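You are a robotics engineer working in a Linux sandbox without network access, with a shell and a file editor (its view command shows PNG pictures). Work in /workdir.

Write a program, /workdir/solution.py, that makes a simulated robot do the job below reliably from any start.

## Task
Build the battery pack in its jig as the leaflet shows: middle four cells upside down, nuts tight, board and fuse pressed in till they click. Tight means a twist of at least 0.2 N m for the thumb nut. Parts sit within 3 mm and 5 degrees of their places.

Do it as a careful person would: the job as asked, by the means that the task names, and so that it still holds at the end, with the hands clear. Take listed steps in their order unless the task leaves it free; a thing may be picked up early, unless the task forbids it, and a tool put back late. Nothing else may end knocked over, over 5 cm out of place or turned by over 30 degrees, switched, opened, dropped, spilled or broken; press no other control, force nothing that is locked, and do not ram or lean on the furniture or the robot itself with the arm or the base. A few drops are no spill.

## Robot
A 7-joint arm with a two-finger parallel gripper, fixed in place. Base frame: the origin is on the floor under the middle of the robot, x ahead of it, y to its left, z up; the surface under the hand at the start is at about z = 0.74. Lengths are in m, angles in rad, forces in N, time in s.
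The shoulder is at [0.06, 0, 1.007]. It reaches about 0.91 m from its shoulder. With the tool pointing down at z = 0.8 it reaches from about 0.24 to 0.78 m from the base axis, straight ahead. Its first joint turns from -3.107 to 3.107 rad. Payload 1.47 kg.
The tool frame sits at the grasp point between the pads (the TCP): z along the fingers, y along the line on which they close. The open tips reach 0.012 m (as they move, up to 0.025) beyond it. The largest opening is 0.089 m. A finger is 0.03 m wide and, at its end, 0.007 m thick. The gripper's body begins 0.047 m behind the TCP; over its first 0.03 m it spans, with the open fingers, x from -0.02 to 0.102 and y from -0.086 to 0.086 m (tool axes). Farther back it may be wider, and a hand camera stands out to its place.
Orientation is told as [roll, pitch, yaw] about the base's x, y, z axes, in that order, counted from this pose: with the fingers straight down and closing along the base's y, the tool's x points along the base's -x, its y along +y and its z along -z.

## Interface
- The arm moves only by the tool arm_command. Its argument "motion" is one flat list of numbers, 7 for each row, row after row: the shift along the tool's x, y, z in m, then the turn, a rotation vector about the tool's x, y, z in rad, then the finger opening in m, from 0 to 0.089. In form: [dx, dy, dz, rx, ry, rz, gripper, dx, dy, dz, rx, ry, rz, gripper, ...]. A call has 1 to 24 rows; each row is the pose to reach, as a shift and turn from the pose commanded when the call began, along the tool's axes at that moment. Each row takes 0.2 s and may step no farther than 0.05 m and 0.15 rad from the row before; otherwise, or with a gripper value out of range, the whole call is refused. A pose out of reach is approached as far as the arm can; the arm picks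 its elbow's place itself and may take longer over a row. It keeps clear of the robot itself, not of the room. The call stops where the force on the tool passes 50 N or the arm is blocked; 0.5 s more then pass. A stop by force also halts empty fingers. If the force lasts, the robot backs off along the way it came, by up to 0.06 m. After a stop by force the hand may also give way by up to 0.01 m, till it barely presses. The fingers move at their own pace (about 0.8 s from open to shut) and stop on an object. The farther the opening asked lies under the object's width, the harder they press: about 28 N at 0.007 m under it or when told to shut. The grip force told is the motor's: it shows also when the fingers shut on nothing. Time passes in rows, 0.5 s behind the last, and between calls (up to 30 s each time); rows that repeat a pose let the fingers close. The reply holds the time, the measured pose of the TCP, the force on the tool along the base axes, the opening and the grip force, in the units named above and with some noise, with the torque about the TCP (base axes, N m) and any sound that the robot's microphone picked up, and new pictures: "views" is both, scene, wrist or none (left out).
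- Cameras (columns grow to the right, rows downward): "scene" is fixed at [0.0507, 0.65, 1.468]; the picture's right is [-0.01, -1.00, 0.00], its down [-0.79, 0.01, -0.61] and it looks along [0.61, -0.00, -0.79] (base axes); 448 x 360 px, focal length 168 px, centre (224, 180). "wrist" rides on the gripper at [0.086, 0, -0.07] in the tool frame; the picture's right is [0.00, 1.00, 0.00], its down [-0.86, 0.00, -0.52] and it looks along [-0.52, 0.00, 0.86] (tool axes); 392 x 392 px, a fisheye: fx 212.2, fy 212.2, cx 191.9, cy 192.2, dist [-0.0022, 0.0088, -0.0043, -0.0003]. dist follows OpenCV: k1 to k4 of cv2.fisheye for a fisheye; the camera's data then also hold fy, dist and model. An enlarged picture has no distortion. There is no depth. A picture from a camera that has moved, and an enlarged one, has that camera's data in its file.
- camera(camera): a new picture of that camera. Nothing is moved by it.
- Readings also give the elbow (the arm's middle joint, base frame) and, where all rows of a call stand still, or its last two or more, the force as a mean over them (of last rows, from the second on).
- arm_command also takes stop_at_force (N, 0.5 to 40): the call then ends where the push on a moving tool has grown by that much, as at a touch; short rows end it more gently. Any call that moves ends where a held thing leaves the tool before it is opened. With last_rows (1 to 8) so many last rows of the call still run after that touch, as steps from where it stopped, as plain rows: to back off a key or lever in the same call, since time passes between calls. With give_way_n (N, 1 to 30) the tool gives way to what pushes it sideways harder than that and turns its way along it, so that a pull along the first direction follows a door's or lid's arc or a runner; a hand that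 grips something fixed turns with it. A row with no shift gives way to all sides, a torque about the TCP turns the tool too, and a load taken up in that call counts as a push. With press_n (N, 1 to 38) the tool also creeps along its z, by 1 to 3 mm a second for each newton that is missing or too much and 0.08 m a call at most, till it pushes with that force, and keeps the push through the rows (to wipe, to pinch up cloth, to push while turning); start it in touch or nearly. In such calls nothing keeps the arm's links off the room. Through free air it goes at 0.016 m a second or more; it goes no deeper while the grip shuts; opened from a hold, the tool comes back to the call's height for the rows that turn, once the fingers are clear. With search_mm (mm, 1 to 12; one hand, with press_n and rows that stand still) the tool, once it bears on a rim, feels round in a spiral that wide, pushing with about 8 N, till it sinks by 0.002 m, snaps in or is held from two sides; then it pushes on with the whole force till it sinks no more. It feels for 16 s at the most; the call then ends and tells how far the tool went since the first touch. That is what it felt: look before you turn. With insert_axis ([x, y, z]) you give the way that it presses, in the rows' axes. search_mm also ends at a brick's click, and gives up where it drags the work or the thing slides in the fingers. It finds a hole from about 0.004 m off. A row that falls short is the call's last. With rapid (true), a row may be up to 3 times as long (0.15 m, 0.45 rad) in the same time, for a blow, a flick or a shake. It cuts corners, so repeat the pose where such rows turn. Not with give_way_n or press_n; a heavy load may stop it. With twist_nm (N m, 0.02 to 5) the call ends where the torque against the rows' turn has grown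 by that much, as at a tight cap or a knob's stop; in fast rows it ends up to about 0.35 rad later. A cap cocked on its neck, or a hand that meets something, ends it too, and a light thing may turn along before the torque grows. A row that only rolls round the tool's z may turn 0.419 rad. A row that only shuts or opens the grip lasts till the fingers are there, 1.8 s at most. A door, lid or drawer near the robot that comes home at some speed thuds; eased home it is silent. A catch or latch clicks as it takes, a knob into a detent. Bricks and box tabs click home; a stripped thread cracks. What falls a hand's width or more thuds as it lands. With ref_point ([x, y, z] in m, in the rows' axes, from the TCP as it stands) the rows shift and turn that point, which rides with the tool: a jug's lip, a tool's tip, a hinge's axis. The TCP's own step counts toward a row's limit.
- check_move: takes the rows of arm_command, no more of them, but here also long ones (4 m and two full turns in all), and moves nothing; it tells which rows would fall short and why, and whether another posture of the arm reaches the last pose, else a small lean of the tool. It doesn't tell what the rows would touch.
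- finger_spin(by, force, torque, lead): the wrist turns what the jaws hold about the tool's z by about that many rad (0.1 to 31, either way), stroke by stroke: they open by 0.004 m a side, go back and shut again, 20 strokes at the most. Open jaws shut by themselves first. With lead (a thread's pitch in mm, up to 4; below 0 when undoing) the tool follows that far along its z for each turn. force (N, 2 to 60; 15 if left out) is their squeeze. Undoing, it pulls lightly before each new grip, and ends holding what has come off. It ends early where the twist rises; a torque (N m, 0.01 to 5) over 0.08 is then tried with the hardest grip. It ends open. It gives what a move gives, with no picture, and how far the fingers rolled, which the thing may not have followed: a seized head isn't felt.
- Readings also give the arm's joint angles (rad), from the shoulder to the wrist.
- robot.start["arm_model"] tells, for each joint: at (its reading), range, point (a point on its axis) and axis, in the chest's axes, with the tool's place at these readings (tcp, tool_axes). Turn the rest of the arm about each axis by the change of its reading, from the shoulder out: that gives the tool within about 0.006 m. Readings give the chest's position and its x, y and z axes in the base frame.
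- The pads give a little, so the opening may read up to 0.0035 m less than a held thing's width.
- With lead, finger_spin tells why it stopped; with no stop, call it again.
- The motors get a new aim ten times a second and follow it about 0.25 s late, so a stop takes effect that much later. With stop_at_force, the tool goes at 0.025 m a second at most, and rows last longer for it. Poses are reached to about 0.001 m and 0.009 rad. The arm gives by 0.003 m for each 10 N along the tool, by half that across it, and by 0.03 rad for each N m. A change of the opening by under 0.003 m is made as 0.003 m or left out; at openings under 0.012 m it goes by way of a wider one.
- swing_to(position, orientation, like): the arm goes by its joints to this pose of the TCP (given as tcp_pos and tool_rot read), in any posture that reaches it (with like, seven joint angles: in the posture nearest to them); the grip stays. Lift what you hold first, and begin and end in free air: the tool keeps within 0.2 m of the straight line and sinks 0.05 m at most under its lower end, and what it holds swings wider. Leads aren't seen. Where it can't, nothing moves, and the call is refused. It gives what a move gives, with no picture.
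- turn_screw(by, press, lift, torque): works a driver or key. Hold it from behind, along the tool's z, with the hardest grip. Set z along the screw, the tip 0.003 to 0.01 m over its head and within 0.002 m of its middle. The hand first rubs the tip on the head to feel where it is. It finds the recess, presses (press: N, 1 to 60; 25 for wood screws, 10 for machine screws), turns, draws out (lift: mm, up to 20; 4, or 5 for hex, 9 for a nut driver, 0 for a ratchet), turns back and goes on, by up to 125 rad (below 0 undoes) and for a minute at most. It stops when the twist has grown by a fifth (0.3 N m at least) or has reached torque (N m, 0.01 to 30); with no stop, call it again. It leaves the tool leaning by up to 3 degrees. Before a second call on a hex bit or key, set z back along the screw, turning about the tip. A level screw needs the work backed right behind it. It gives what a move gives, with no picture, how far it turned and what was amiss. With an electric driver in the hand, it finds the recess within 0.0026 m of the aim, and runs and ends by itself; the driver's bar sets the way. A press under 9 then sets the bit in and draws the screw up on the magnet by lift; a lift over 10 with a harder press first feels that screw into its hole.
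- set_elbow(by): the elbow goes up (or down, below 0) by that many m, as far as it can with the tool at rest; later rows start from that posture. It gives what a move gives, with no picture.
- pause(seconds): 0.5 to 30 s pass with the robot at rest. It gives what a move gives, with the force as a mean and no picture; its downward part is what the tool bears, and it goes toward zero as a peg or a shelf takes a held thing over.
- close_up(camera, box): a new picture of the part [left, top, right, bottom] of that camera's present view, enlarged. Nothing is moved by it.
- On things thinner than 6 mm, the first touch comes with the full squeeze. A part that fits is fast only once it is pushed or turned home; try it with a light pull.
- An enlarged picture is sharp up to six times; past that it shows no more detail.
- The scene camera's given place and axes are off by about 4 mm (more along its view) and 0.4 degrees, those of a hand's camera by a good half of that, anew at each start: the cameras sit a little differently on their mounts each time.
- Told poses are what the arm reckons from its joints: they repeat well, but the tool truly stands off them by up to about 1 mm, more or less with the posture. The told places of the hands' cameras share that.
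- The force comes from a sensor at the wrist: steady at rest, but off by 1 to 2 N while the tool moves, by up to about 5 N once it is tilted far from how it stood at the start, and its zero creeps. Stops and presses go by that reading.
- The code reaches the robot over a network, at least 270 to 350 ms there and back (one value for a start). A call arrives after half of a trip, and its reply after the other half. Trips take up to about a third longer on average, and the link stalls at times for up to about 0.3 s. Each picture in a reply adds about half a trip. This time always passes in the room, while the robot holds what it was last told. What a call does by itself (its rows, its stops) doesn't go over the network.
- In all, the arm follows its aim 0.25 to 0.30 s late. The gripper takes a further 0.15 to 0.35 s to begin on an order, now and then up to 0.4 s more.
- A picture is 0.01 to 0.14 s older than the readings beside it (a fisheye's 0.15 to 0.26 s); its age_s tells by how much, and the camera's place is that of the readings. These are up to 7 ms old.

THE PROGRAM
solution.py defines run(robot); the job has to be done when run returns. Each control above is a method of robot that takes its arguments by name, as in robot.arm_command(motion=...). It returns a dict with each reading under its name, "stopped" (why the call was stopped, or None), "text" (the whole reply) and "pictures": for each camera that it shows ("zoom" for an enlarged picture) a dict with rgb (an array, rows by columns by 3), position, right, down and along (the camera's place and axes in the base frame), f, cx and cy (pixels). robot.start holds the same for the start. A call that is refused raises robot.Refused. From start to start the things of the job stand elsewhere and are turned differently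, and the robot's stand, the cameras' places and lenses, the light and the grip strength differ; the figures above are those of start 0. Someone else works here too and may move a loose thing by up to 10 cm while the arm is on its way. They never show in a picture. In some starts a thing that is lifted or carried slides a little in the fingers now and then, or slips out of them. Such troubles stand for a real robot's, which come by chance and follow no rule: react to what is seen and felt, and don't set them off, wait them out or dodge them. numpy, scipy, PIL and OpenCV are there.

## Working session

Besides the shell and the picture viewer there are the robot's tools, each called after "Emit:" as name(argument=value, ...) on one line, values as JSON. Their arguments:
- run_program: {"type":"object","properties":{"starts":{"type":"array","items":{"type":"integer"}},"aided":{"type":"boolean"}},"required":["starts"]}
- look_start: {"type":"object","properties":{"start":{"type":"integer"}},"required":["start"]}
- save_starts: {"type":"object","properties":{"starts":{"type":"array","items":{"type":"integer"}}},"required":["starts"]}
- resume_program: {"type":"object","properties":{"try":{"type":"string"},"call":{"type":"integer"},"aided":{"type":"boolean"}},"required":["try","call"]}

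Start 0 reads:
t: 0.0
tcp_pos: [0.1414, 0.3706, 1.0024]
tool_rot: [-0.001, 0.0, 0.0]
contact_force: [0.0, 0.0, 0.0]
ft_torque: [0.0, 0.0, 0.0]
finger_gap: 0.0889
gripper_force: 0.1
joint angles: [1.363, -0.325, -0.007, 2.267, -0.003, 1.199, -1.784]
elbow: [0.0509, -0.0429, 1.301]
chest position: [-0.0002, -0.0001, 1.0071]
chest axes: [[1.0, 0.0, 0.0], [0.0, 1.0, 0.0], [0.0, 0.0, 1.0]]
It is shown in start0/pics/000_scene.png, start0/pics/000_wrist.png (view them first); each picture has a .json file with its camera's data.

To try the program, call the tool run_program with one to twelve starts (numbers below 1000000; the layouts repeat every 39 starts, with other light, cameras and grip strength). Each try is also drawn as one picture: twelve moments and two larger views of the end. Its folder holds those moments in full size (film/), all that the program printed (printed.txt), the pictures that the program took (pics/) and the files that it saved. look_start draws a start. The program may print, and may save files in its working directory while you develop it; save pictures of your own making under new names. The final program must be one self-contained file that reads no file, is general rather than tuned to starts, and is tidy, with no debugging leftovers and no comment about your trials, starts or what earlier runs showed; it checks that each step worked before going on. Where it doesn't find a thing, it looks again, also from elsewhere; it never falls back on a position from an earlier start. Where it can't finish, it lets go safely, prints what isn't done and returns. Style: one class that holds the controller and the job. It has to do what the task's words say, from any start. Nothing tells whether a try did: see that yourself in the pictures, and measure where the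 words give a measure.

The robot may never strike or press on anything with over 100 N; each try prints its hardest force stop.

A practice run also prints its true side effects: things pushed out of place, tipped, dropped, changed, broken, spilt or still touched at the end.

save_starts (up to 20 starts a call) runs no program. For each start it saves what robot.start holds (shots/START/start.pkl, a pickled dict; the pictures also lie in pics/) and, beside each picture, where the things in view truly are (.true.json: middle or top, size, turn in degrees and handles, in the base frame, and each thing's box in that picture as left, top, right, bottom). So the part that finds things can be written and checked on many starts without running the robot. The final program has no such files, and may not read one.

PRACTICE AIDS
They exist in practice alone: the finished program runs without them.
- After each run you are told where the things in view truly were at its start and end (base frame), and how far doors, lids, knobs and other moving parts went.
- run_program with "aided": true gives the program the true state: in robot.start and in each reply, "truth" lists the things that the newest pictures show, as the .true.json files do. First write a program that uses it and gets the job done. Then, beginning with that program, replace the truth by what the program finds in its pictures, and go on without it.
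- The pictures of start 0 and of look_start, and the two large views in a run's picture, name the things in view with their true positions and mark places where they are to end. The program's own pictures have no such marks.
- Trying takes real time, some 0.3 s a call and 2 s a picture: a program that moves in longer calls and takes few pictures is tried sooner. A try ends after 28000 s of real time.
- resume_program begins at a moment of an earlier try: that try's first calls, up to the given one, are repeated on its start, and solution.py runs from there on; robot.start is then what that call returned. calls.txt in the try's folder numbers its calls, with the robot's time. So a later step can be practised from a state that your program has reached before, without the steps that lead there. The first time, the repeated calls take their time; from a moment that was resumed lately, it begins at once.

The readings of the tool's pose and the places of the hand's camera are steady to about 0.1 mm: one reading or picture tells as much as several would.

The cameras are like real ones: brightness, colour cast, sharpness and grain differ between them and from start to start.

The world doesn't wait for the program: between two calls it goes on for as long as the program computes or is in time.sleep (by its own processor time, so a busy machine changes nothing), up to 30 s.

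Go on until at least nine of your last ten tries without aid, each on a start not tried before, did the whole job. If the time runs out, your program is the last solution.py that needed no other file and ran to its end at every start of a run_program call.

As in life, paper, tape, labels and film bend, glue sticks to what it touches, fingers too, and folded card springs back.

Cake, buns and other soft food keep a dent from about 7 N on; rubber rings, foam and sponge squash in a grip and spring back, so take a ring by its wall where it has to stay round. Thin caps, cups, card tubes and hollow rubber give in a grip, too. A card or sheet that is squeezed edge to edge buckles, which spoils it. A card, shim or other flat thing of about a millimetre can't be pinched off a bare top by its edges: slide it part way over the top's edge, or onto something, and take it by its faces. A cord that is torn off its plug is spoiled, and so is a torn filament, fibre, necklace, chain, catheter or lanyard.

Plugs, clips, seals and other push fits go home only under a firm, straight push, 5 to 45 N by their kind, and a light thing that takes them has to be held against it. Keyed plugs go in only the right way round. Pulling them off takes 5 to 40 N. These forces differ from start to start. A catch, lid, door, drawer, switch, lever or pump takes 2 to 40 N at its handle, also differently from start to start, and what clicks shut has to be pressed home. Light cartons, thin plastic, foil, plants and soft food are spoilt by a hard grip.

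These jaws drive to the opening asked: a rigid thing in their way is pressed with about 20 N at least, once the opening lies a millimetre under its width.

```bash
cd /workdir; ls -laR . | head -50; cat start0/pics/*.json; nproc; free -g; python3 -c "import cv2, numpy, scipy; print(cv2.__version__, numpy.__version__, scipy.__version__)"
```

```text
.:
total 16
drwxr-xr-x  4 agent agent 4096 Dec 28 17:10 .
drwxr-xr-x 22 root  root  4096 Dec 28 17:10 ..
drwxr-xr-x  2 agent agent 4096 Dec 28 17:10 pics
drwxr-xr-x  3 agent agent 4096 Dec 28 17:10 start0

./pics:
total 8
drwxr-xr-x 2 agent agent 4096 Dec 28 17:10 .
drwxr-xr-x 4 agent agent 4096 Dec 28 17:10 ..

./start0:
total 12
drwxr-xr-x 3 agent agent 4096 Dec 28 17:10 .
drwxr-xr-x 4 agent agent 4096 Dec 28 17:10 ..
drwxr-xr-x 2 agent agent 4096 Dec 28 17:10 pics

./start0/pics:
total 508
drwxr-xr-x 2 agent agent   4096 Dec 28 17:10 .
drwxr-xr-x 3 agent agent   4096 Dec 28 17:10 ..
-rw-r--r-- 1 agent agent    192 Jan  1  1970 000_scene.json
-rw-r--r-- 1 agent agent 279066 Jan  1  1970 000_scene.png
-rw-r--r-- 1 agent agent    272 Jan  1  1970 000_wrist.json
-rw-r--r-- 1 agent agent 219460 Jan  1  1970 000_wrist.png
{"position": [0.0507, 0.65, 1.468], "right": [-0.007, -1.0, 0.0], "down": [-0.7896, 0.0056, -0.6137], "along": [0.6136, -0.0043, -0.7896], "f": 168.2, "cx": 224.0, "cy": 180.0, "age_s": 0.078}{"position": [0.0553, 0.3706, 1.0733], "right": [-0.001, 1.0, 0.0004], "down": [0.8556, 0.0007, 0.5176], "along": [0.5176, 0.0009, -0.8556], "f": 212.2, "cx": 191.9, "cy": 192.2, "fy": 212.2, "dist": [-0.0022, 0.0088, -0.0043, -0.0003], "model": "fisheye", "age_s": 0.201}2
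               total        used        free      shared  buff/cache   available
Mem:               3           0           3           0           0           3
Swap:              0           0           0
4.12.0 2.3.5 1.16.1
```

View /workdir/start0/pics/000_scene.png

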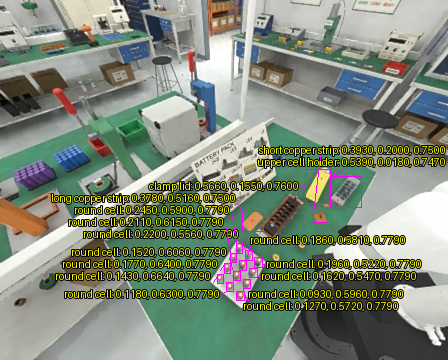

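View /workdir/start0/pics/000_wrist.png

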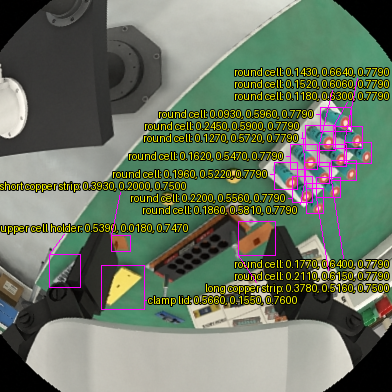

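Emit:
save_starts(starts=[0,1,2,3,4,5,6,7,8,9,10,11,12,13,14,15,16,17,18,19])

```text
shots/0: start.pkl, pics/000_scene.true.json, pics/000_wrist.true.json
shots/1: start.pkl, pics/000_scene.true.json, pics/000_wrist.true.json
shots/2: start.pkl, pics/000_scene.true.json, pics/000_wrist.true.json
shots/3: start.pkl, pics/000_scene.true.json, pics/000_wrist.true.json
shots/4: start.pkl, pics/000_scene.true.json, pics/000_wrist.true.json
shots/5: start.pkl, pics/000_scene.true.json, pics/000_wrist.true.json
shots/6: start.pkl, pics/000_scene.true.json, pics/000_wrist.true.json
shots/7: start.pkl, pics/000_scene.true.json, pics/000_wrist.true.json
shots/8: start.pkl, pics/000_scene.true.json, pics/000_wrist.true.json
shots/9: start.pkl, pics/000_scene.true.json, pics/000_wrist.true.json
shots/10: start.pkl, pics/000_scene.true.json, pics/000_wrist.true.json
shots/11: start.pkl, pics/000_scene.true.json, pics/000_wrist.true.json
shots/12: start.pkl, pics/000_scene.true.json, pics/000_wrist.true.json
shots/13: start.pkl, pics/000_scene.true.json, pics/000_wrist.true.json
shots/14: start.pkl, pics/000_scene.true.json, pics/000_wrist.true.json
shots/15: start.pkl, pics/000_scene.true.json, pics/000_wrist.true.json
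shots/16: start.pkl, pics/000_scene.true.json, pics/000_wrist.true.json
shots/17: start.pkl, pics/000_scene.true.json, pics/000_wrist.true.json
shots/18: start.pkl, pics/000_scene.true.json, pics/000_wrist.true.json
shots/19: start.pkl, pics/000_scene.true.json, pics/000_wrist.true.json
```

Emit:
look_start(start=1)

```text
t: 0.0
tcp_pos: [0.3452, 0.2721, 0.9966]
tool_rot: [-0.002, 0.0, 0.0]
contact_force: [0.0, 0.0, 0.0]
ft_torque: [0.0, 0.0, 0.0]
finger_gap: 0.0887
gripper_force: 0.1
joint angles: [0.745, -0.271, 0.016, 2.236, 0.003, 1.176, -2.382]
elbow: [0.039, -0.018, 1.3028]
chest position: [-0.0, -0.0002, 1.0071]
chest axes: [[1.0, 0.0, 0.0], [0.0, 1.0, 0.0], [0.0, 0.0, 1.0]]
pictures: runs/002_start1/pics/000_scene.png, runs/002_start1/pics/000_wrist.png
```

```bash
cd /workdir; ls -R shots/0 runs; cat shots/0/pics/000_scene.true.json; echo; python3 -c "
import pickle
d=pickle.load(open('shots/0/start.pkl','rb'))
for k,v in d.items():
    if k=='pictures':
        for c,p in v.items(): print(c,{kk:(vv if kk!='rgb' else vv.shape) for kk,vv in p.items()})
    else: print(k,v)
"
```

```text
runs:
002_start1

runs/002_start1:
pics

runs/002_start1/pics:
000_scene.json
000_scene.png
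000_wrist.json
000_wrist.png

shots/0:
pics
start.pkl

shots/0/pics:
000_scene.json
000_scene.png
000_scene.true.json
000_wrist.json
000_wrist.png
000_wrist.true.json
{"time_s": 0.0, "things": [{"name": "round cell", "centre": [0.093, 0.596, 0.779], "size": [0.021, 0.021, 0.07], "yaw": -106.0, "tilt": 0, "foot_top_z": [0.744, 0.814], "box": [236, 291, 244, 300]}, {"name": "round cell", "centre": [0.127, 0.572, 0.779], "size": [0.021, 0.021, 0.07], "yaw": -59.0, "tilt": 0, "foot_top_z": [0.744, 0.814], "box": [243, 279, 250, 288]}, {"name": "round cell", "centre": [0.162, 0.547, 0.779], "size": [0.021, 0.021, 0.07], "yaw": -12.0, "tilt": 0, "foot_top_z": [0.744, 0.814], "box": [249, 268, 257, 277]}, {"name": "round cell", "centre": [0.196, 0.522, 0.779], "size": [0.021, 0.021, 0.07], "yaw": -105.0, "tilt": 0, "foot_top_z": [0.744, 0.814], "box": [254, 257, 262, 267]}, {"name": "round cell", "centre": [0.118, 0.63, 0.779], "size": [0.021, 0.021, 0.07], "yaw": -58.0, "tilt": 0, "foot_top_z": [0.744, 0.814], "box": [226, 282, 233, 291]}, {"name": "round cell", "centre": [0.152, 0.606, 0.779], "size": [0.021, 0.021, 0.07], "yaw": -11.0, "tilt": 0, "foot_top_z": [0.744, 0.814], "box": [233, 271, 240, 280]}, {"name": "round cell", "centre": [0.186, 0.581, 0.779], "size": [0.021, 0.021, 0.07], "yaw": -104.0, "tilt": 0, "foot_top_z": [0.744, 0.814], "box": [239, 260, 246, 270]}, {"name": "round cell", "centre": [0.22, 0.556, 0.779], "size": [0.021, 0.021, 0.07], "yaw": -57.0, "tilt": 0, "foot_top_z": [0.744, 0.814], "box": [245, 250, 252, 260]}, {"name": "round cell", "centre": [0.143, 0.664, 0.779], "size": [0.021, 0.021, 0.07], "yaw": -10.0, "tilt": 0, "foot_top_z": [0.744, 0.814], "box": [217, 274, 223, 283]}, {"name": "round cell", "centre": [0.177, 0.64, 0.779], "size": [0.021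, 0.021, 0.07], "yaw": -103.0, "tilt": 0, "foot_top_z": [0.744, 0.814], "box": [224, 263, 230, 273]}, {"name": "round cell", "centre": [0.211, 0.615, 0.779], "size": [0.021, 0.021, 0.07], "yaw": -56.0, "tilt": 0, "foot_top_z": [0.744, 0.814], "box": [230, 253, 236, 262]}, {"name": "round cell", "centre": [0.245, 0.59, 0.779], "size": [0.021, 0.021, 0.07], "yaw": -9.0, "tilt": 0, "foot_top_z": [0.744, 0.814], "box": [236, 243, 242, 253]}, {"name": "upper cell holder", "centre": [0.539, 0.018, 0.747], "size": [0.224, 0.056, 0.014], "yaw": 132.0, "tilt": 0, "foot_top_z": [0.74, 0.754], "box": [330, 176, 361, 207]}, {"name": "long copper strip", "centre": [0.378, 0.516, 0.75], "size": [0.096, 0.048, 0.02], "yaw": 134.0, "tilt": 0, "foot_top_z": [0.74, 0.76], "box": [242, 211, 263, 231]}, {"name": "short copper strip", "centre": [0.393, 0.2, 0.75], "size": [0.046, 0.048, 0.02], "yaw": -179.0, "tilt": 0, "foot_top_z": [0.74, 0.76], "box": [313, 213, 327, 222]}, {"name": "clamp lid", "centre": [0.566, 0.155, 0.76], "size": [0.224, 0.056, 0.005], "yaw": -38.0, "tilt": 0, "foot_top_z": [0.758, 0.763], "box": [305, 169, 330, 203]}]}
stopped None
text t: 0.0
tcp_pos: [0.1414, 0.3706, 1.0024]
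tool_rot: [-0.001, 0.0, 0.0]
contact_force: [0.0, 0.0, 0.0]
ft_torque: [0.0, 0.0, 0.0]
finger_gap: 0.0889
gripper_force: 0.1
joint angles: [1.363, -0.325, -0.007, 2.267, -0.003, 1.199, -1.784]
elbow: [0.0509, -0.0429, 1.301]
chest position: [-0.0002, -0.0001, 1.0071]
chest axes: [[1.0, 0.0, 0.0], [0.0, 1.0, 0.0], [0.0, 0.0, 1.0]]
t 0.0
tcp_pos [0.1414, 0.3706, 1.0024]
tool_rot [-0.001, 0.0, 0.0]
contact_force [0.0, 0.0, 0.0]
ft_torque [0.0, 0.0, 0.0]
finger_gap 0.0889
gripper_force 0.1
joint angles [1.363, -0.325, -0.007, 2.267, -0.003, 1.199, -1.784]
elbow [0.0509, -0.0429, 1.301]
chest position [-0.0002, -0.0001, 1.0071]
chest axes [[1.0, 0.0, 0.0], [0.0, 1.0, 0.0], [0.0, 0.0, 1.0]]
scene {'position': array([0.0507, 0.65  , 1.468 ]), 'right': array([-0.007, -1.   ,  0.   ]), 'down': array([-0.7896,  0.0056, -0.6137]), 'along': array([ 0.6136, -0.0043, -0.7896]), 'f': 168.2, 'cx': 224.0, 'cy': 180.0, 'age_s': 0.078, 'rgb': (360, 448, 3)}
wrist {'position': array([0.0553, 0.3706, 1.0733]), 'right': array([-1.e-03,  1.e+00,  4.e-04]), 'down': array([8.556e-01, 7.000e-04, 5.176e-01]), 'along': array([ 0.5176,  0.0009, -0.8556]), 'f': 212.2, 'cx': 191.9, 'cy': 192.2, 'fy': 212.2, 'dist': array([-0.0022,  0.0088, -0.0043, -0.0003]), 'model': 'fisheye', 'age_s': 0.201, 'rgb': (392, 392, 3)}
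arm_model {'at': [1.3624, -0.32515, -0.00698, 2.26771, -0.00279, 1.19939, -1.78442], 'range': [[-3.05433, 3.05433], [-2.02458, 2.05949], [-3.05433, 3.05433], [-0.05236, 3.15905], [-3.05433, 3.05433], [-1.65806, 3.10669], [-3.05433, 3.05433]], 'point': [[0.06, 0.0, 0.0], [0.06, 0.0, 0.0], [0.0406, -0.0916, 0.2776], [0.0513, -0.043, 0.2944], [0.1253, 0.2963, 0.2423], [0.1253, 0.2963, 0.2423], [0.1414, 0.3705, 0.1452]], 'axis': [[0.0, 0.0, 1.0], [-0.9784, 0.2069, 0.0], [-0.0661, -0.3126, 0.9476], [-0.977, 0.2134, 0.0022], [0.198, 0.9105, -0.3631], [-0.9772, 0.2124, -0.0003], [0.0003, -0.0002, -1.0]], 'slides': [False, False, False, False, False, False, False], 'tcp': [0.1415, 0.3705, -0.0046], 'tool_axes': [[-1.0, 0.0003, -0.0003], [0.0003, 1.0, -0.0002], [0.0003, -0.0002, -1.0]]}
```

View /workdir/runs/002_start1/pics/000_scene.png

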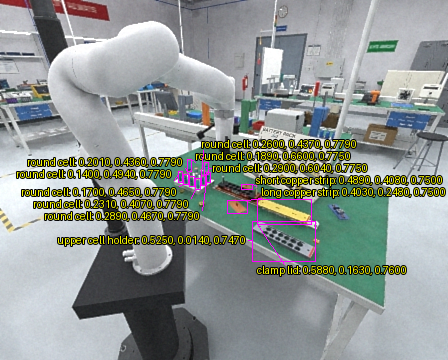

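```bash
cd /workdir; cat > solution.py <<'EOF'
import numpy as np
def run(robot):
    print(robot.start['text'])
    print(robot.start.get('truth'))
    for box in ([185,115,285,205],[210,230,290,305],[235,185,315,245],[295,160,370,225]):
        r=robot.close_up(camera='scene',box=box)
        print(r['text'])
    for box in ([140,215,270,300],[200,280,310,345],[50,220,200,335],[215,100,380,230]):
        r=robot.close_up(camera='wrist',box=box)
        print(r['text'])
        print({k:v for k,v in r['pictures']['zoom'].items() if k!='rgb'}, r['pictures']['zoom']['rgb'].shape)
EOF
python3 - <<'EOF'
import pickle,json,numpy as np
for s in range(20):
    d=pickle.load(open(f'shots/{s}/start.pkl','rb'))
    p=d['pictures']['scene']
    print(s,d['tcp_pos'],d['tool_rot'],'scene',p['position'],p['along'],p['f'],p['rgb'].shape, d['pictures']['wrist']['f'], d['chest position'])
    names={}
    for c in ('scene','wrist'):
        for t in json.load(open(f'shots/{s}/pics/000_{c}.true.json'))['things']:
            if t['name']!='round cell': names[t['name']]=(t['centre'],t['yaw'],t['size'])
    for k,v in names.items(): print('    ',k,v)
EOF
```

```text
0 [0.1414, 0.3706, 1.0024] [-0.001, 0.0, 0.0] scene [0.0507 0.65   1.468 ] [ 0.6136 -0.0043 -0.7896] 168.2 (360, 448, 3) 212.2 [-0.0002, -0.0001, 1.0071]
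     upper cell holder ([0.539, 0.018, 0.747], 132.0, [0.224, 0.056, 0.014])
     long copper strip ([0.378, 0.516, 0.75], 134.0, [0.096, 0.048, 0.02])
     short copper strip ([0.393, 0.2, 0.75], -179.0, [0.046, 0.048, 0.02])
     clamp lid ([0.566, 0.155, 0.76], -38.0, [0.224, 0.056, 0.005])
1 [0.3452, 0.2721, 0.9966] [-0.002, 0.0, 0.0] scene [ 0.2202 -0.4989  1.3089] [ 0.1363  0.8632 -0.4861] 204.8 (360, 448, 3) 212.2 [-0.0, -0.0002, 1.0071]
     upper cell holder ([0.525, 0.014, 0.747], -48.0, [0.224, 0.056, 0.014])
     long copper strip ([0.403, 0.248, 0.75], 110.0, [0.096, 0.048, 0.02])
     short copper strip ([0.489, 0.408, 0.75], -78.0, [0.046, 0.048, 0.02])
     clamp lid ([0.588, 0.163, 0.76], -44.0, [0.224, 0.056, 0.005])
2 [-0.0066, 0.4528, 1.0939] [0.0, 0.0, 0.0] scene [0.2197 0.6496 1.4678] [-0.192  -0.3462 -0.9183] 205.8 (360, 448, 3) 212.2 [0.0, 0.0001, 1.0068]
     upper cell holder ([0.482, 0.062, 0.747], -30.0, [0.224, 0.056, 0.014])
     long copper strip ([0.256, 0.298, 0.75], 121.0, [0.096, 0.048, 0.02])
     short copper strip ([0.395, 0.484, 0.75], 51.0, [0.046, 0.048, 0.02])
     clamp lid ([0.53, 0.177, 0.76], -45.0, [0.224, 0.056, 0.005])
3 [-0.0056, 0.4322, 1.0208] [0.0, 0.0, 0.0] scene [0.3997 0.4998 1.4678] [-0.2572 -0.1548 -0.9539] 205.1 (360, 448, 3) 212.2 [0.0001, -0.0, 1.007]
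     upper cell holder ([0.577, 0.045, 0.747], -58.0, [0.224, 0.056, 0.014])
     long copper strip ([0.317, 0.363, 0.75], -52.0, [0.096, 0.048, 0.02])
     short copper strip ([0.638, 0.287, 0.75], -106.0, [0.046, 0.048, 0.02])
     clamp lid ([0.618, 0.171, 0.76], -53.0, [0.224, 0.056, 0.005])
4 [0.2321, 0.4087, 1.0209] [0.0, 0.0, 0.0] scene [0.3998 0.6496 1.3078] [-0.157  -0.322  -0.9336] 155.0 (360, 448, 3) 212.2 [0.0001, -0.0, 1.007]
     upper cell holder ([0.588, 0.082, 0.747], -43.0, [0.224, 0.056, 0.014])
     long copper strip ([0.454, 0.324, 0.75], -111.0, [0.096, 0.048, 0.02])
     short copper strip ([0.651, 0.247, 0.75], 81.0, [0.046, 0.048, 0.02])
     clamp lid ([0.762, 0.125, 0.76], -36.0, [0.224, 0.056, 0.005])
5 [0.2003, 0.3068, 1.0206] [0.0, 0.0, 0.0] scene [0.4    0.6496 1.4678] [ 0.0039 -0.3346 -0.9423] 230.2 (360, 448, 3) 212.2 [0.0001, -0.0, 1.007]
     upper cell holder ([0.481, 0.03, 0.747], -46.0, [0.224, 0.056, 0.014])
     long copper strip ([0.255, 0.303, 0.75], 75.0, [0.096, 0.048, 0.02])
     short copper strip ([0.362, 0.267, 0.75], 152.0, [0.046, 0.048, 0.02])
     clamp lid ([0.586, 0.104, 0.76], -41.0, [0.224, 0.056, 0.005])
6 [0.1808, 0.4504, 1.0942] [0.0, 0.0, 0.002] scene [0.2205 0.6494 1.3081] [ 0.4743 -0.4428 -0.7609] 150.1 (360, 448, 3) 212.2 [-0.0003, -0.0001, 1.0068]
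     upper cell holder ([0.602, -0.046, 0.747], -49.0, [0.224, 0.056, 0.014])
     long copper strip ([0.507, 0.379, 0.75], 130.0, [0.096, 0.048, 0.02])
     short copper strip ([0.381, 0.169, 0.75], -12.0, [0.046, 0.048, 0.02])
     clamp lid ([0.588, 0.116, 0.76], -57.0, [0.224, 0.056, 0.005])
7 [0.3631, 0.1266, 1.1013] [0.0, 0.0, 0.002] scene [0.2202 0.6494 1.3079] [ 0.1634 -0.48   -0.8619] 150.1 (360, 448, 3) 212.2 [0.0002, 0.0, 1.007]
     upper cell holder ([0.561, -0.024, 0.747], -55.0, [0.224, 0.056, 0.014])
     long copper strip ([0.264, 0.358, 0.75], -94.0, [0.096, 0.048, 0.02])
     short copper strip ([0.416, 0.468, 0.75], 135.0, [0.046, 0.048, 0.02])
     clamp lid ([0.519, 0.209, 0.76], -40.0, [0.224, 0.056, 0.005])
8 [0.3895, 0.3655, 1.0679] [0.0, 0.0, 0.002] scene [0.3997 0.6493 1.3079] [-0.2088 -0.5065 -0.8366] 194.5 (360, 448, 3) 212.2 [-0.0001, 0.0, 1.0071]
     upper cell holder ([0.428, 0.116, 0.747], -45.0, [0.224, 0.056, 0.014])
     long copper strip ([0.055, 0.664, 0.75], -124.0, [0.096, 0.048, 0.02])
     short copper strip ([0.423, 0.463, 0.75], -122.0, [0.046, 0.048, 0.02])
     clamp lid ([0.573, 0.12, 0.76], -49.0, [0.224, 0.056, 0.005])
9 [0.0736, 0.4778, 0.9969] [0.0, 0.0, 0.0] scene [0.0507 0.6496 1.468 ] [ 0.5554 -0.2995 -0.7758] 176.1 (360, 448, 3) 212.2 [0.0, 0.0001, 1.0069]
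     upper cell holder ([0.5, 0.07, 0.747], -62.0, [0.224, 0.056, 0.014])
     long copper strip ([0.37, 0.261, 0.75], -32.0, [0.096, 0.048, 0.02])
     short copper strip ([0.526, 0.393, 0.75], -113.0, [0.046, 0.048, 0.02])
     clamp lid ([0.636, 0.091, 0.76], -50.0, [0.224, 0.056, 0.005])
10 [0.4686, 0.2563, 1.0211] [0.0, 0.0, 0.0] scene [0.2208 0.6498 1.308 ] [ 0.6416 -0.1609 -0.75  ] 150.1 (360, 448, 3) 212.2 [0.0003, 0.0001, 1.0071]
     upper cell holder ([0.565, 0.17, 0.747], -44.0, [0.224, 0.056, 0.014])
     long copper strip ([0.379, 0.363, 0.75], -51.0, [0.096, 0.048, 0.02])
     short copper strip ([0.505, 0.554, 0.75], -79.0, [0.046, 0.048, 0.02])
     clamp lid ([0.696, 0.189, 0.76], -46.0, [0.224, 0.056, 0.005])
11 [0.4618, 0.079, 1.0065] [0.0, 0.0, 0.002] scene [ 0.0508 -0.6496  1.3082] [ 0.6819  0.3723 -0.6296] 198.3 (360, 448, 3) 212.2 [-0.0, -0.0, 1.007]
     upper cell holder ([0.444, -0.549, 0.747], -77.0, [0.224, 0.056, 0.014])
     long copper strip ([0.419, -0.318, 0.75], 122.0, [0.096, 0.048, 0.02])
     short copper strip ([0.528, -0.324, 0.75], 180.0, [0.046, 0.048, 0.02])
     clamp lid ([0.549, -0.503, 0.76], -94.0, [0.224, 0.056, 0.005])
12 [0.028, 0.4026, 1.0416] [0.0, 0.0, 0.0] scene [0.2196 0.6478 1.4643] [-0.0814 -0.4226 -0.9027] 211.9 (360, 448, 3) 212.2 [0.0001, -0.0, 1.0071]
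     upper cell holder ([0.612, -0.006, 0.747], 143.0, [0.224, 0.056, 0.014])
     long copper strip ([0.37, 0.309, 0.75], -10.0, [0.096, 0.048, 0.02])
     short copper strip ([0.501, 0.465, 0.75], 114.0, [0.046, 0.048, 0.02])
     clamp lid ([0.596, 0.141, 0.76], -43.0, [0.224, 0.056, 0.005])
13 [0.373, 0.1193, 1.0992] [0.0, 0.0, 0.0] scene [0.22   0.6493 1.4679] [ 0.0372 -0.4898 -0.871 ] 167.7 (360, 448, 3) 212.2 [-0.0, 0.0002, 1.007]
     upper cell holder ([0.744, -0.006, 0.747], -132.0, [0.224, 0.056, 0.014])
     long copper strip ([0.333, 0.366, 0.75], 72.0, [0.096, 0.048, 0.02])
     short copper strip ([0.493, 0.467, 0.75], 90.0, [0.046, 0.048, 0.02])
     clamp lid ([0.642, 0.244, 0.76], -40.0, [0.224, 0.056, 0.005])
14 [0.4091, 0.216, 1.0546] [0.0, 0.0, 0.0] scene [0.0501 0.6494 1.468 ] [ 0.0976 -0.5044 -0.8579] 214.8 (360, 448, 3) 212.2 [0.0001, -0.0001, 1.0071]
     upper cell holder ([0.455, 0.05, 0.747], -45.0, [0.224, 0.056, 0.014])
     long copper strip ([0.261, 0.379, 0.75], -139.0, [0.096, 0.048, 0.02])
     short copper strip ([0.364, 0.29, 0.75], -62.0, [0.046, 0.048, 0.02])
     clamp lid ([0.564, 0.151, 0.76], -37.0, [0.224, 0.056, 0.005])
15 [0.4449, 0.1288, 1.0023] [-0.003, -0.004, 0.002] scene [ 0.2203 -0.6491  1.3082] [ 0.2342  0.7601 -0.6061] 194.1 (360, 448, 3) 212.2 [0.0, -0.0002, 1.0071]
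     upper cell holder ([0.588, 0.045, 0.747], -54.0, [0.224, 0.056, 0.014])
     long copper strip ([0.38, 0.3, 0.75], 166.0, [0.096, 0.048, 0.02])
     short copper strip ([0.529, 0.223, 0.75], -132.0, [0.046, 0.048, 0.02])
     clamp lid ([0.665, 0.103, 0.76], -44.0, [0.224, 0.056, 0.005])
     thumb nut ([0.282, 0.375, 0.747], -63.0, [0.026, 0.026, 0.015])
     fused circuit board ([0.737, 0.132, 0.749], -45.0, [0.104, 0.044, 0.019])
     flat fuse ([0.637, 0.238, 0.742], 30.0, [0.006, 0.019, 0.019])
     lower cell holder ([0.467, 0.382, 0.794], -45.0, [0.224, 0.056, 0.093])
     lid rest ([0.686, 0.082, 0.749], -44.0, [0.24, 0.04, 0.018])
16 [-0.0688, 0.5036, 1.0634] [0.0, 0.0, 0.0] scene [0.2197 0.6494 1.4679] [-0.2494 -0.4397 -0.8628] 150.1 (360, 448, 3) 212.2 [-0.0001, 0.0002, 1.007]
     upper cell holder ([0.51, 0.092, 0.747], -50.0, [0.224, 0.056, 0.014])
     long copper strip ([0.323, 0.406, 0.75], 140.0, [0.096, 0.048, 0.02])
     short copper strip ([0.349, 0.253, 0.75], 81.0, [0.046, 0.048, 0.02])
     clamp lid ([0.552, 0.184, 0.76], -45.0, [0.224, 0.056, 0.005])
17 [-0.0628, 0.432, 1.009] [0.0, 0.0, 0.0] scene [0.2198 0.6497 1.4678] [-0.1307 -0.3041 -0.9436] 193.2 (360, 448, 3) 212.2 [-0.0001, 0.0, 1.007]
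     upper cell holder ([0.454, 0.118, 0.747], -50.0, [0.224, 0.056, 0.014])
     long copper strip ([0.264, 0.38, 0.75], -26.0, [0.096, 0.048, 0.02])
     short copper strip ([0.369, 0.274, 0.75], -20.0, [0.046, 0.048, 0.02])
     clamp lid ([0.55, 0.178, 0.76], -46.0, [0.224, 0.056, 0.005])
18 [-0.1166, 0.494, 1.0095] [0.0, 0.0, 0.0] scene [0.2197 0.6496 1.4678] [-0.2734 -0.3258 -0.9051] 172.5 (360, 448, 3) 212.2 [0.0, -0.0001, 1.0069]
     upper cell holder ([0.358, 0.159, 0.747], 141.0, [0.224, 0.056, 0.014])
     long copper strip ([0.21, 0.356, 0.75], 25.0, [0.096, 0.048, 0.02])
     short copper strip ([0.572, 0.319, 0.75], -57.0, [0.046, 0.048, 0.02])
     clamp lid ([0.408, 0.243, 0.76], -43.0, [0.224, 0.056, 0.005])
19 [0.463, 0.0003, 1.0352] [0.0, 0.0, 0.001] scene [ 0.051  -0.6497  1.3082] [ 0.7765  0.2293 -0.5869] 188.4 (360, 448, 3) 212.2 [-0.0001, 0.0, 1.0071]
     upper cell holder ([0.494, -0.454, 0.747], 86.0, [0.224, 0.056, 0.014])
     long copper strip ([0.735, 0.065, 0.75], 103.0, [0.096, 0.048, 0.02])
     short copper strip ([0.532, -0.134, 0.75], 130.0, [0.046, 0.048, 0.02])
     clamp lid ([0.6, -0.35, 0.76], -90.0, [0.224, 0.056, 0.005])
```

Emit:
run_program(starts=[0], aided=true)

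```text
start 0: the program ran to its end; ended at 5 s after 8 calls; force stops 0; side effects: none; picture: runs/003_start0/film.png
truly, at the start (base frame, m): round cell middle [0.093, 0.596, 0.779], turned -106.0 degrees; round cell middle [0.127, 0.572, 0.779], turned -59.0 degrees; round cell middle [0.162, 0.547, 0.779], turned -12.0 degrees; round cell middle [0.196, 0.522, 0.779], turned -105.0 degrees; round cell middle [0.118, 0.63, 0.779], turned -58.0 degrees; round cell middle [0.152, 0.606, 0.779], turned -11.0 degrees; round cell middle [0.186, 0.581, 0.779], turned -104.0 degrees; round cell middle [0.22, 0.556, 0.779], turned -57.0 degrees; round cell middle [0.143, 0.664, 0.779], turned -10.0 degrees; round cell middle [0.177, 0.64, 0.779], turned -103.0 degrees; round cell middle [0.211, 0.615, 0.779], turned -56.0 degrees; round cell middle [0.245, 0.59, 0.779], turned -9.0 degrees; upper cell holder middle [0.539, 0.018, 0.747], turned 132.0 degrees; long copper strip middle [0.378, 0.516, 0.75], turned 134.0 degrees; short copper strip middle [0.393, 0.2, 0.75], turned -179.0 degrees; clamp lid middle [0.566, 0.155, 0.76], turned -38.0 degrees
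truly, at the end (base frame, m): round cell middle [0.093, 0.596, 0.779], turned -106.0 degrees; round cell middle [0.127, 0.572, 0.779], turned -59.0 degrees; round cell middle [0.162, 0.547, 0.779], turned -12.0 degrees; round cell middle [0.196, 0.522, 0.779], turned -105.0 degrees; round cell middle [0.118, 0.63, 0.779], turned -58.0 degrees; round cell middle [0.152, 0.606, 0.779], turned -11.0 degrees; round cell middle [0.186, 0.581, 0.779], turned -104.0 degrees; round cell middle [0.22, 0.556, 0.779], turned -57.0 degrees; round cell middle [0.143, 0.664, 0.779], turned -10.0 degrees; round cell middle [0.177, 0.64, 0.779], turned -103.0 degrees; round cell middle [0.211, 0.615, 0.779], turned -56.0 degrees; round cell middle [0.245, 0.59, 0.779], turned -9.0 degrees; upper cell holder middle [0.539, 0.018, 0.747], turned 132.0 degrees; long copper strip middle [0.378, 0.516, 0.75], turned 134.0 degrees; short copper strip middle [0.393, 0.2, 0.75], turned -179.0 degrees; clamp lid middle [0.566, 0.155, 0.76], turned -38.0 degrees
143, 0.664, 0.779], 'size': [0.021, 0.021, 0.07], 'yaw': -10.0, 'tilt': 0, 'foot_top_z': [0.744, 0.814]}, {'name': 'round cell', 'centre': [0.177, 0.64, 0.779], 'size': [0.021, 0.021, 0.07], 'yaw': -103.0, 'tilt': 0, 'foot_top_z': [0.744, 0.814]}, {'name': 'round cell', 'centre': [0.211, 0.615, 0.779], 'size': [0.021, 0.021, 0.07], 'yaw': -56.0, 'tilt': 0, 'foot_top_z': [0.744, 0.814]}, {'name': 'round cell', 'centre': [0.245, 0.59, 0.779], 'size': [0.021, 0.021, 0.07], 'yaw': -9.0, 'tilt': 0, 'foot_top_z': [0.744, 0.814]}, {'name': 'upper cell holder', 'centre': [0.539, 0.018, 0.747], 'size': [0.224, 0.056, 0.014], 'yaw': 132.0, 'tilt': 0, 'foot_top_z': [0.74, 0.754]}, {'name': 'long copper strip', 'centre': [0.378, 0.516, 0.75], 'size':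 [0.096, 0.048, 0.02], 'yaw': 134.0, 'tilt': 0, 'foot_top_z': [0.74, 0.76]}, {'name': 'short copper strip', 'centre': [0.393, 0.2, 0.75], 'size': [0.046, 0.048, 0.02], 'yaw': -179.0, 'tilt': 0, 'foot_top_z': [0.74, 0.76]}, {'name': 'clamp lid', 'centre': [0.566, 0.155, 0.76], 'size': [0.224, 0.056, 0.005], 'yaw': -38.0, 'tilt': 0, 'foot_top_z': [0.758, 0.763]}]
4.00 times; it has an f, cx and cy of its own
4.80 times; it has an f, cx and cy of its own
5.60 times; it has an f, cx and cy of its own
5.54 times; it has an f, cx and cy of its own
2.64 times; it has an f, cx and cy of its own
{'position': array([0.0553, 0.3706, 1.0733]), 'right': array([-1.e-03,  1.e+00,  4.e-04]), 'down': array([8.556e-01, 7.000e-04, 5.177e-01]), 'along': array([ 0.5177,  0.001 , -0.8556]), 'f': 560.5, 'cx': 153.5, 'cy': 1.2, 'age_s': 0.19} (392, 392, 3)
2.49 times; it has an f, cx and cy of its own
{'position': array([0.0553, 0.3706, 1.0733]), 'right': array([-1.1e-03,  1.0e+00,  4.0e-04]), 'down': array([8.556e-01, 7.000e-04, 5.177e-01]), 'along': array([ 0.5177,  0.001 , -0.8556]), 'f': 527.4, 'cx': -21.8, 'cy': -187.5, 'age_s': 0.193} (392, 392, 3)
1.80 times; it has an f, cx and cy of its own
{'position': array([0.0553, 0.3706, 1.0733]), 'right': array([-1.1e-03,  1.0e+00,  4.0e-04]), 'down': array([8.556e-01, 7.000e-04, 5.177e-01]), 'along': array([ 0.5177,  0.0009, -0.8556]), 'f': 382.8, 'cx': 374.5, 'cy': -17.9, 'age_s': 0.186} (392, 392, 3)
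1.48 times; it has an f, cx and cy of its own
{'position': array([0.0553, 0.3706, 1.0733]), 'right': array([-1.e-03,  1.e+00,  4.e-04]), 'down': array([8.556e-01, 7.000e-04, 5.177e-01]), 'along': array([ 0.5177,  0.0009, -0.8556]), 'f': 315.1, 'cx': -34.8, 'cy': 260.9, 'age_s': 0.199} (392, 392, 3)
```

```bash
cd /workdir; ls -R runs/003_start0; cat runs/003_start0/calls.txt; cat > mont.py <<'EOF'
import sys,cv2,numpy as np
def mont(files,out,cols=3,scale=1.0):
    ims=[cv2.imread(f) for f in files]
    ims=[cv2.resize(i,None,fx=scale,fy=scale,interpolation=cv2.INTER_CUBIC if scale>1 else cv2.INTER_AREA) for i in ims]
    H=max(i.shape[0] for i in ims);W=max(i.shape[1] for i in ims)
    rows=(len(ims)+cols-1)//cols
    M=np.zeros((rows*H,cols*W,3),np.uint8)
    for k,i in enumerate(ims):
        i=i.copy()
        cv2.putText(i,files[k].split('/')[-1][:-4] if 'shots' not in files[k] else files[k].split('/')[1],(3,14),0,0.45,(0,0,255),1)
        M[k//cols*H:k//cols*H+i.shape[0],k%cols*W:k%cols*W+i.shape[1]]=i
    cv2.imwrite(out,M)
if __name__=='__main__':
    mont(sys.argv[4:],sys.argv[1],int(sys.argv[2]),float(sys.argv[3]))
EOF
python3 mont.py pics/a.png 2 2 $(ls runs/003_start0/pics/*zoom*.png | head -4); python3 mont.py pics/b.png 2 2 $(ls runs/003_start0/pics/*zoom*.png | tail -4)
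```

```text
runs/003_start0:
calls.txt
film
film.png
pics
printed.txt
solution.py

runs/003_start0/film:
00_0s.png
01_0s.png
02_0s.png
03_0s.png
04_0s.png
05_0s.png
06_5s.png
07_5s.png
08_5s.png
09_5s.png
10_5s.png
11_5s.png

runs/003_start0/pics:
000_scene.json
000_scene.png
000_wrist.json
000_wrist.png
001_zoom.json
001_zoom.png
002_zoom.json
002_zoom.png
003_zoom.json
003_zoom.png
004_zoom.json
004_zoom.png
005_zoom.json
005_zoom.png
006_zoom.json
006_zoom.png
007_zoom.json
007_zoom.png
008_zoom.json
008_zoom.png
1 0.2 s close_up
2 0.8 s close_up
3 1.4 s close_up
4 1.9 s close_up
5 2.5 s close_up
6 3.1 s close_up
7 3.6 s close_up
8 4.2 s close_up
```

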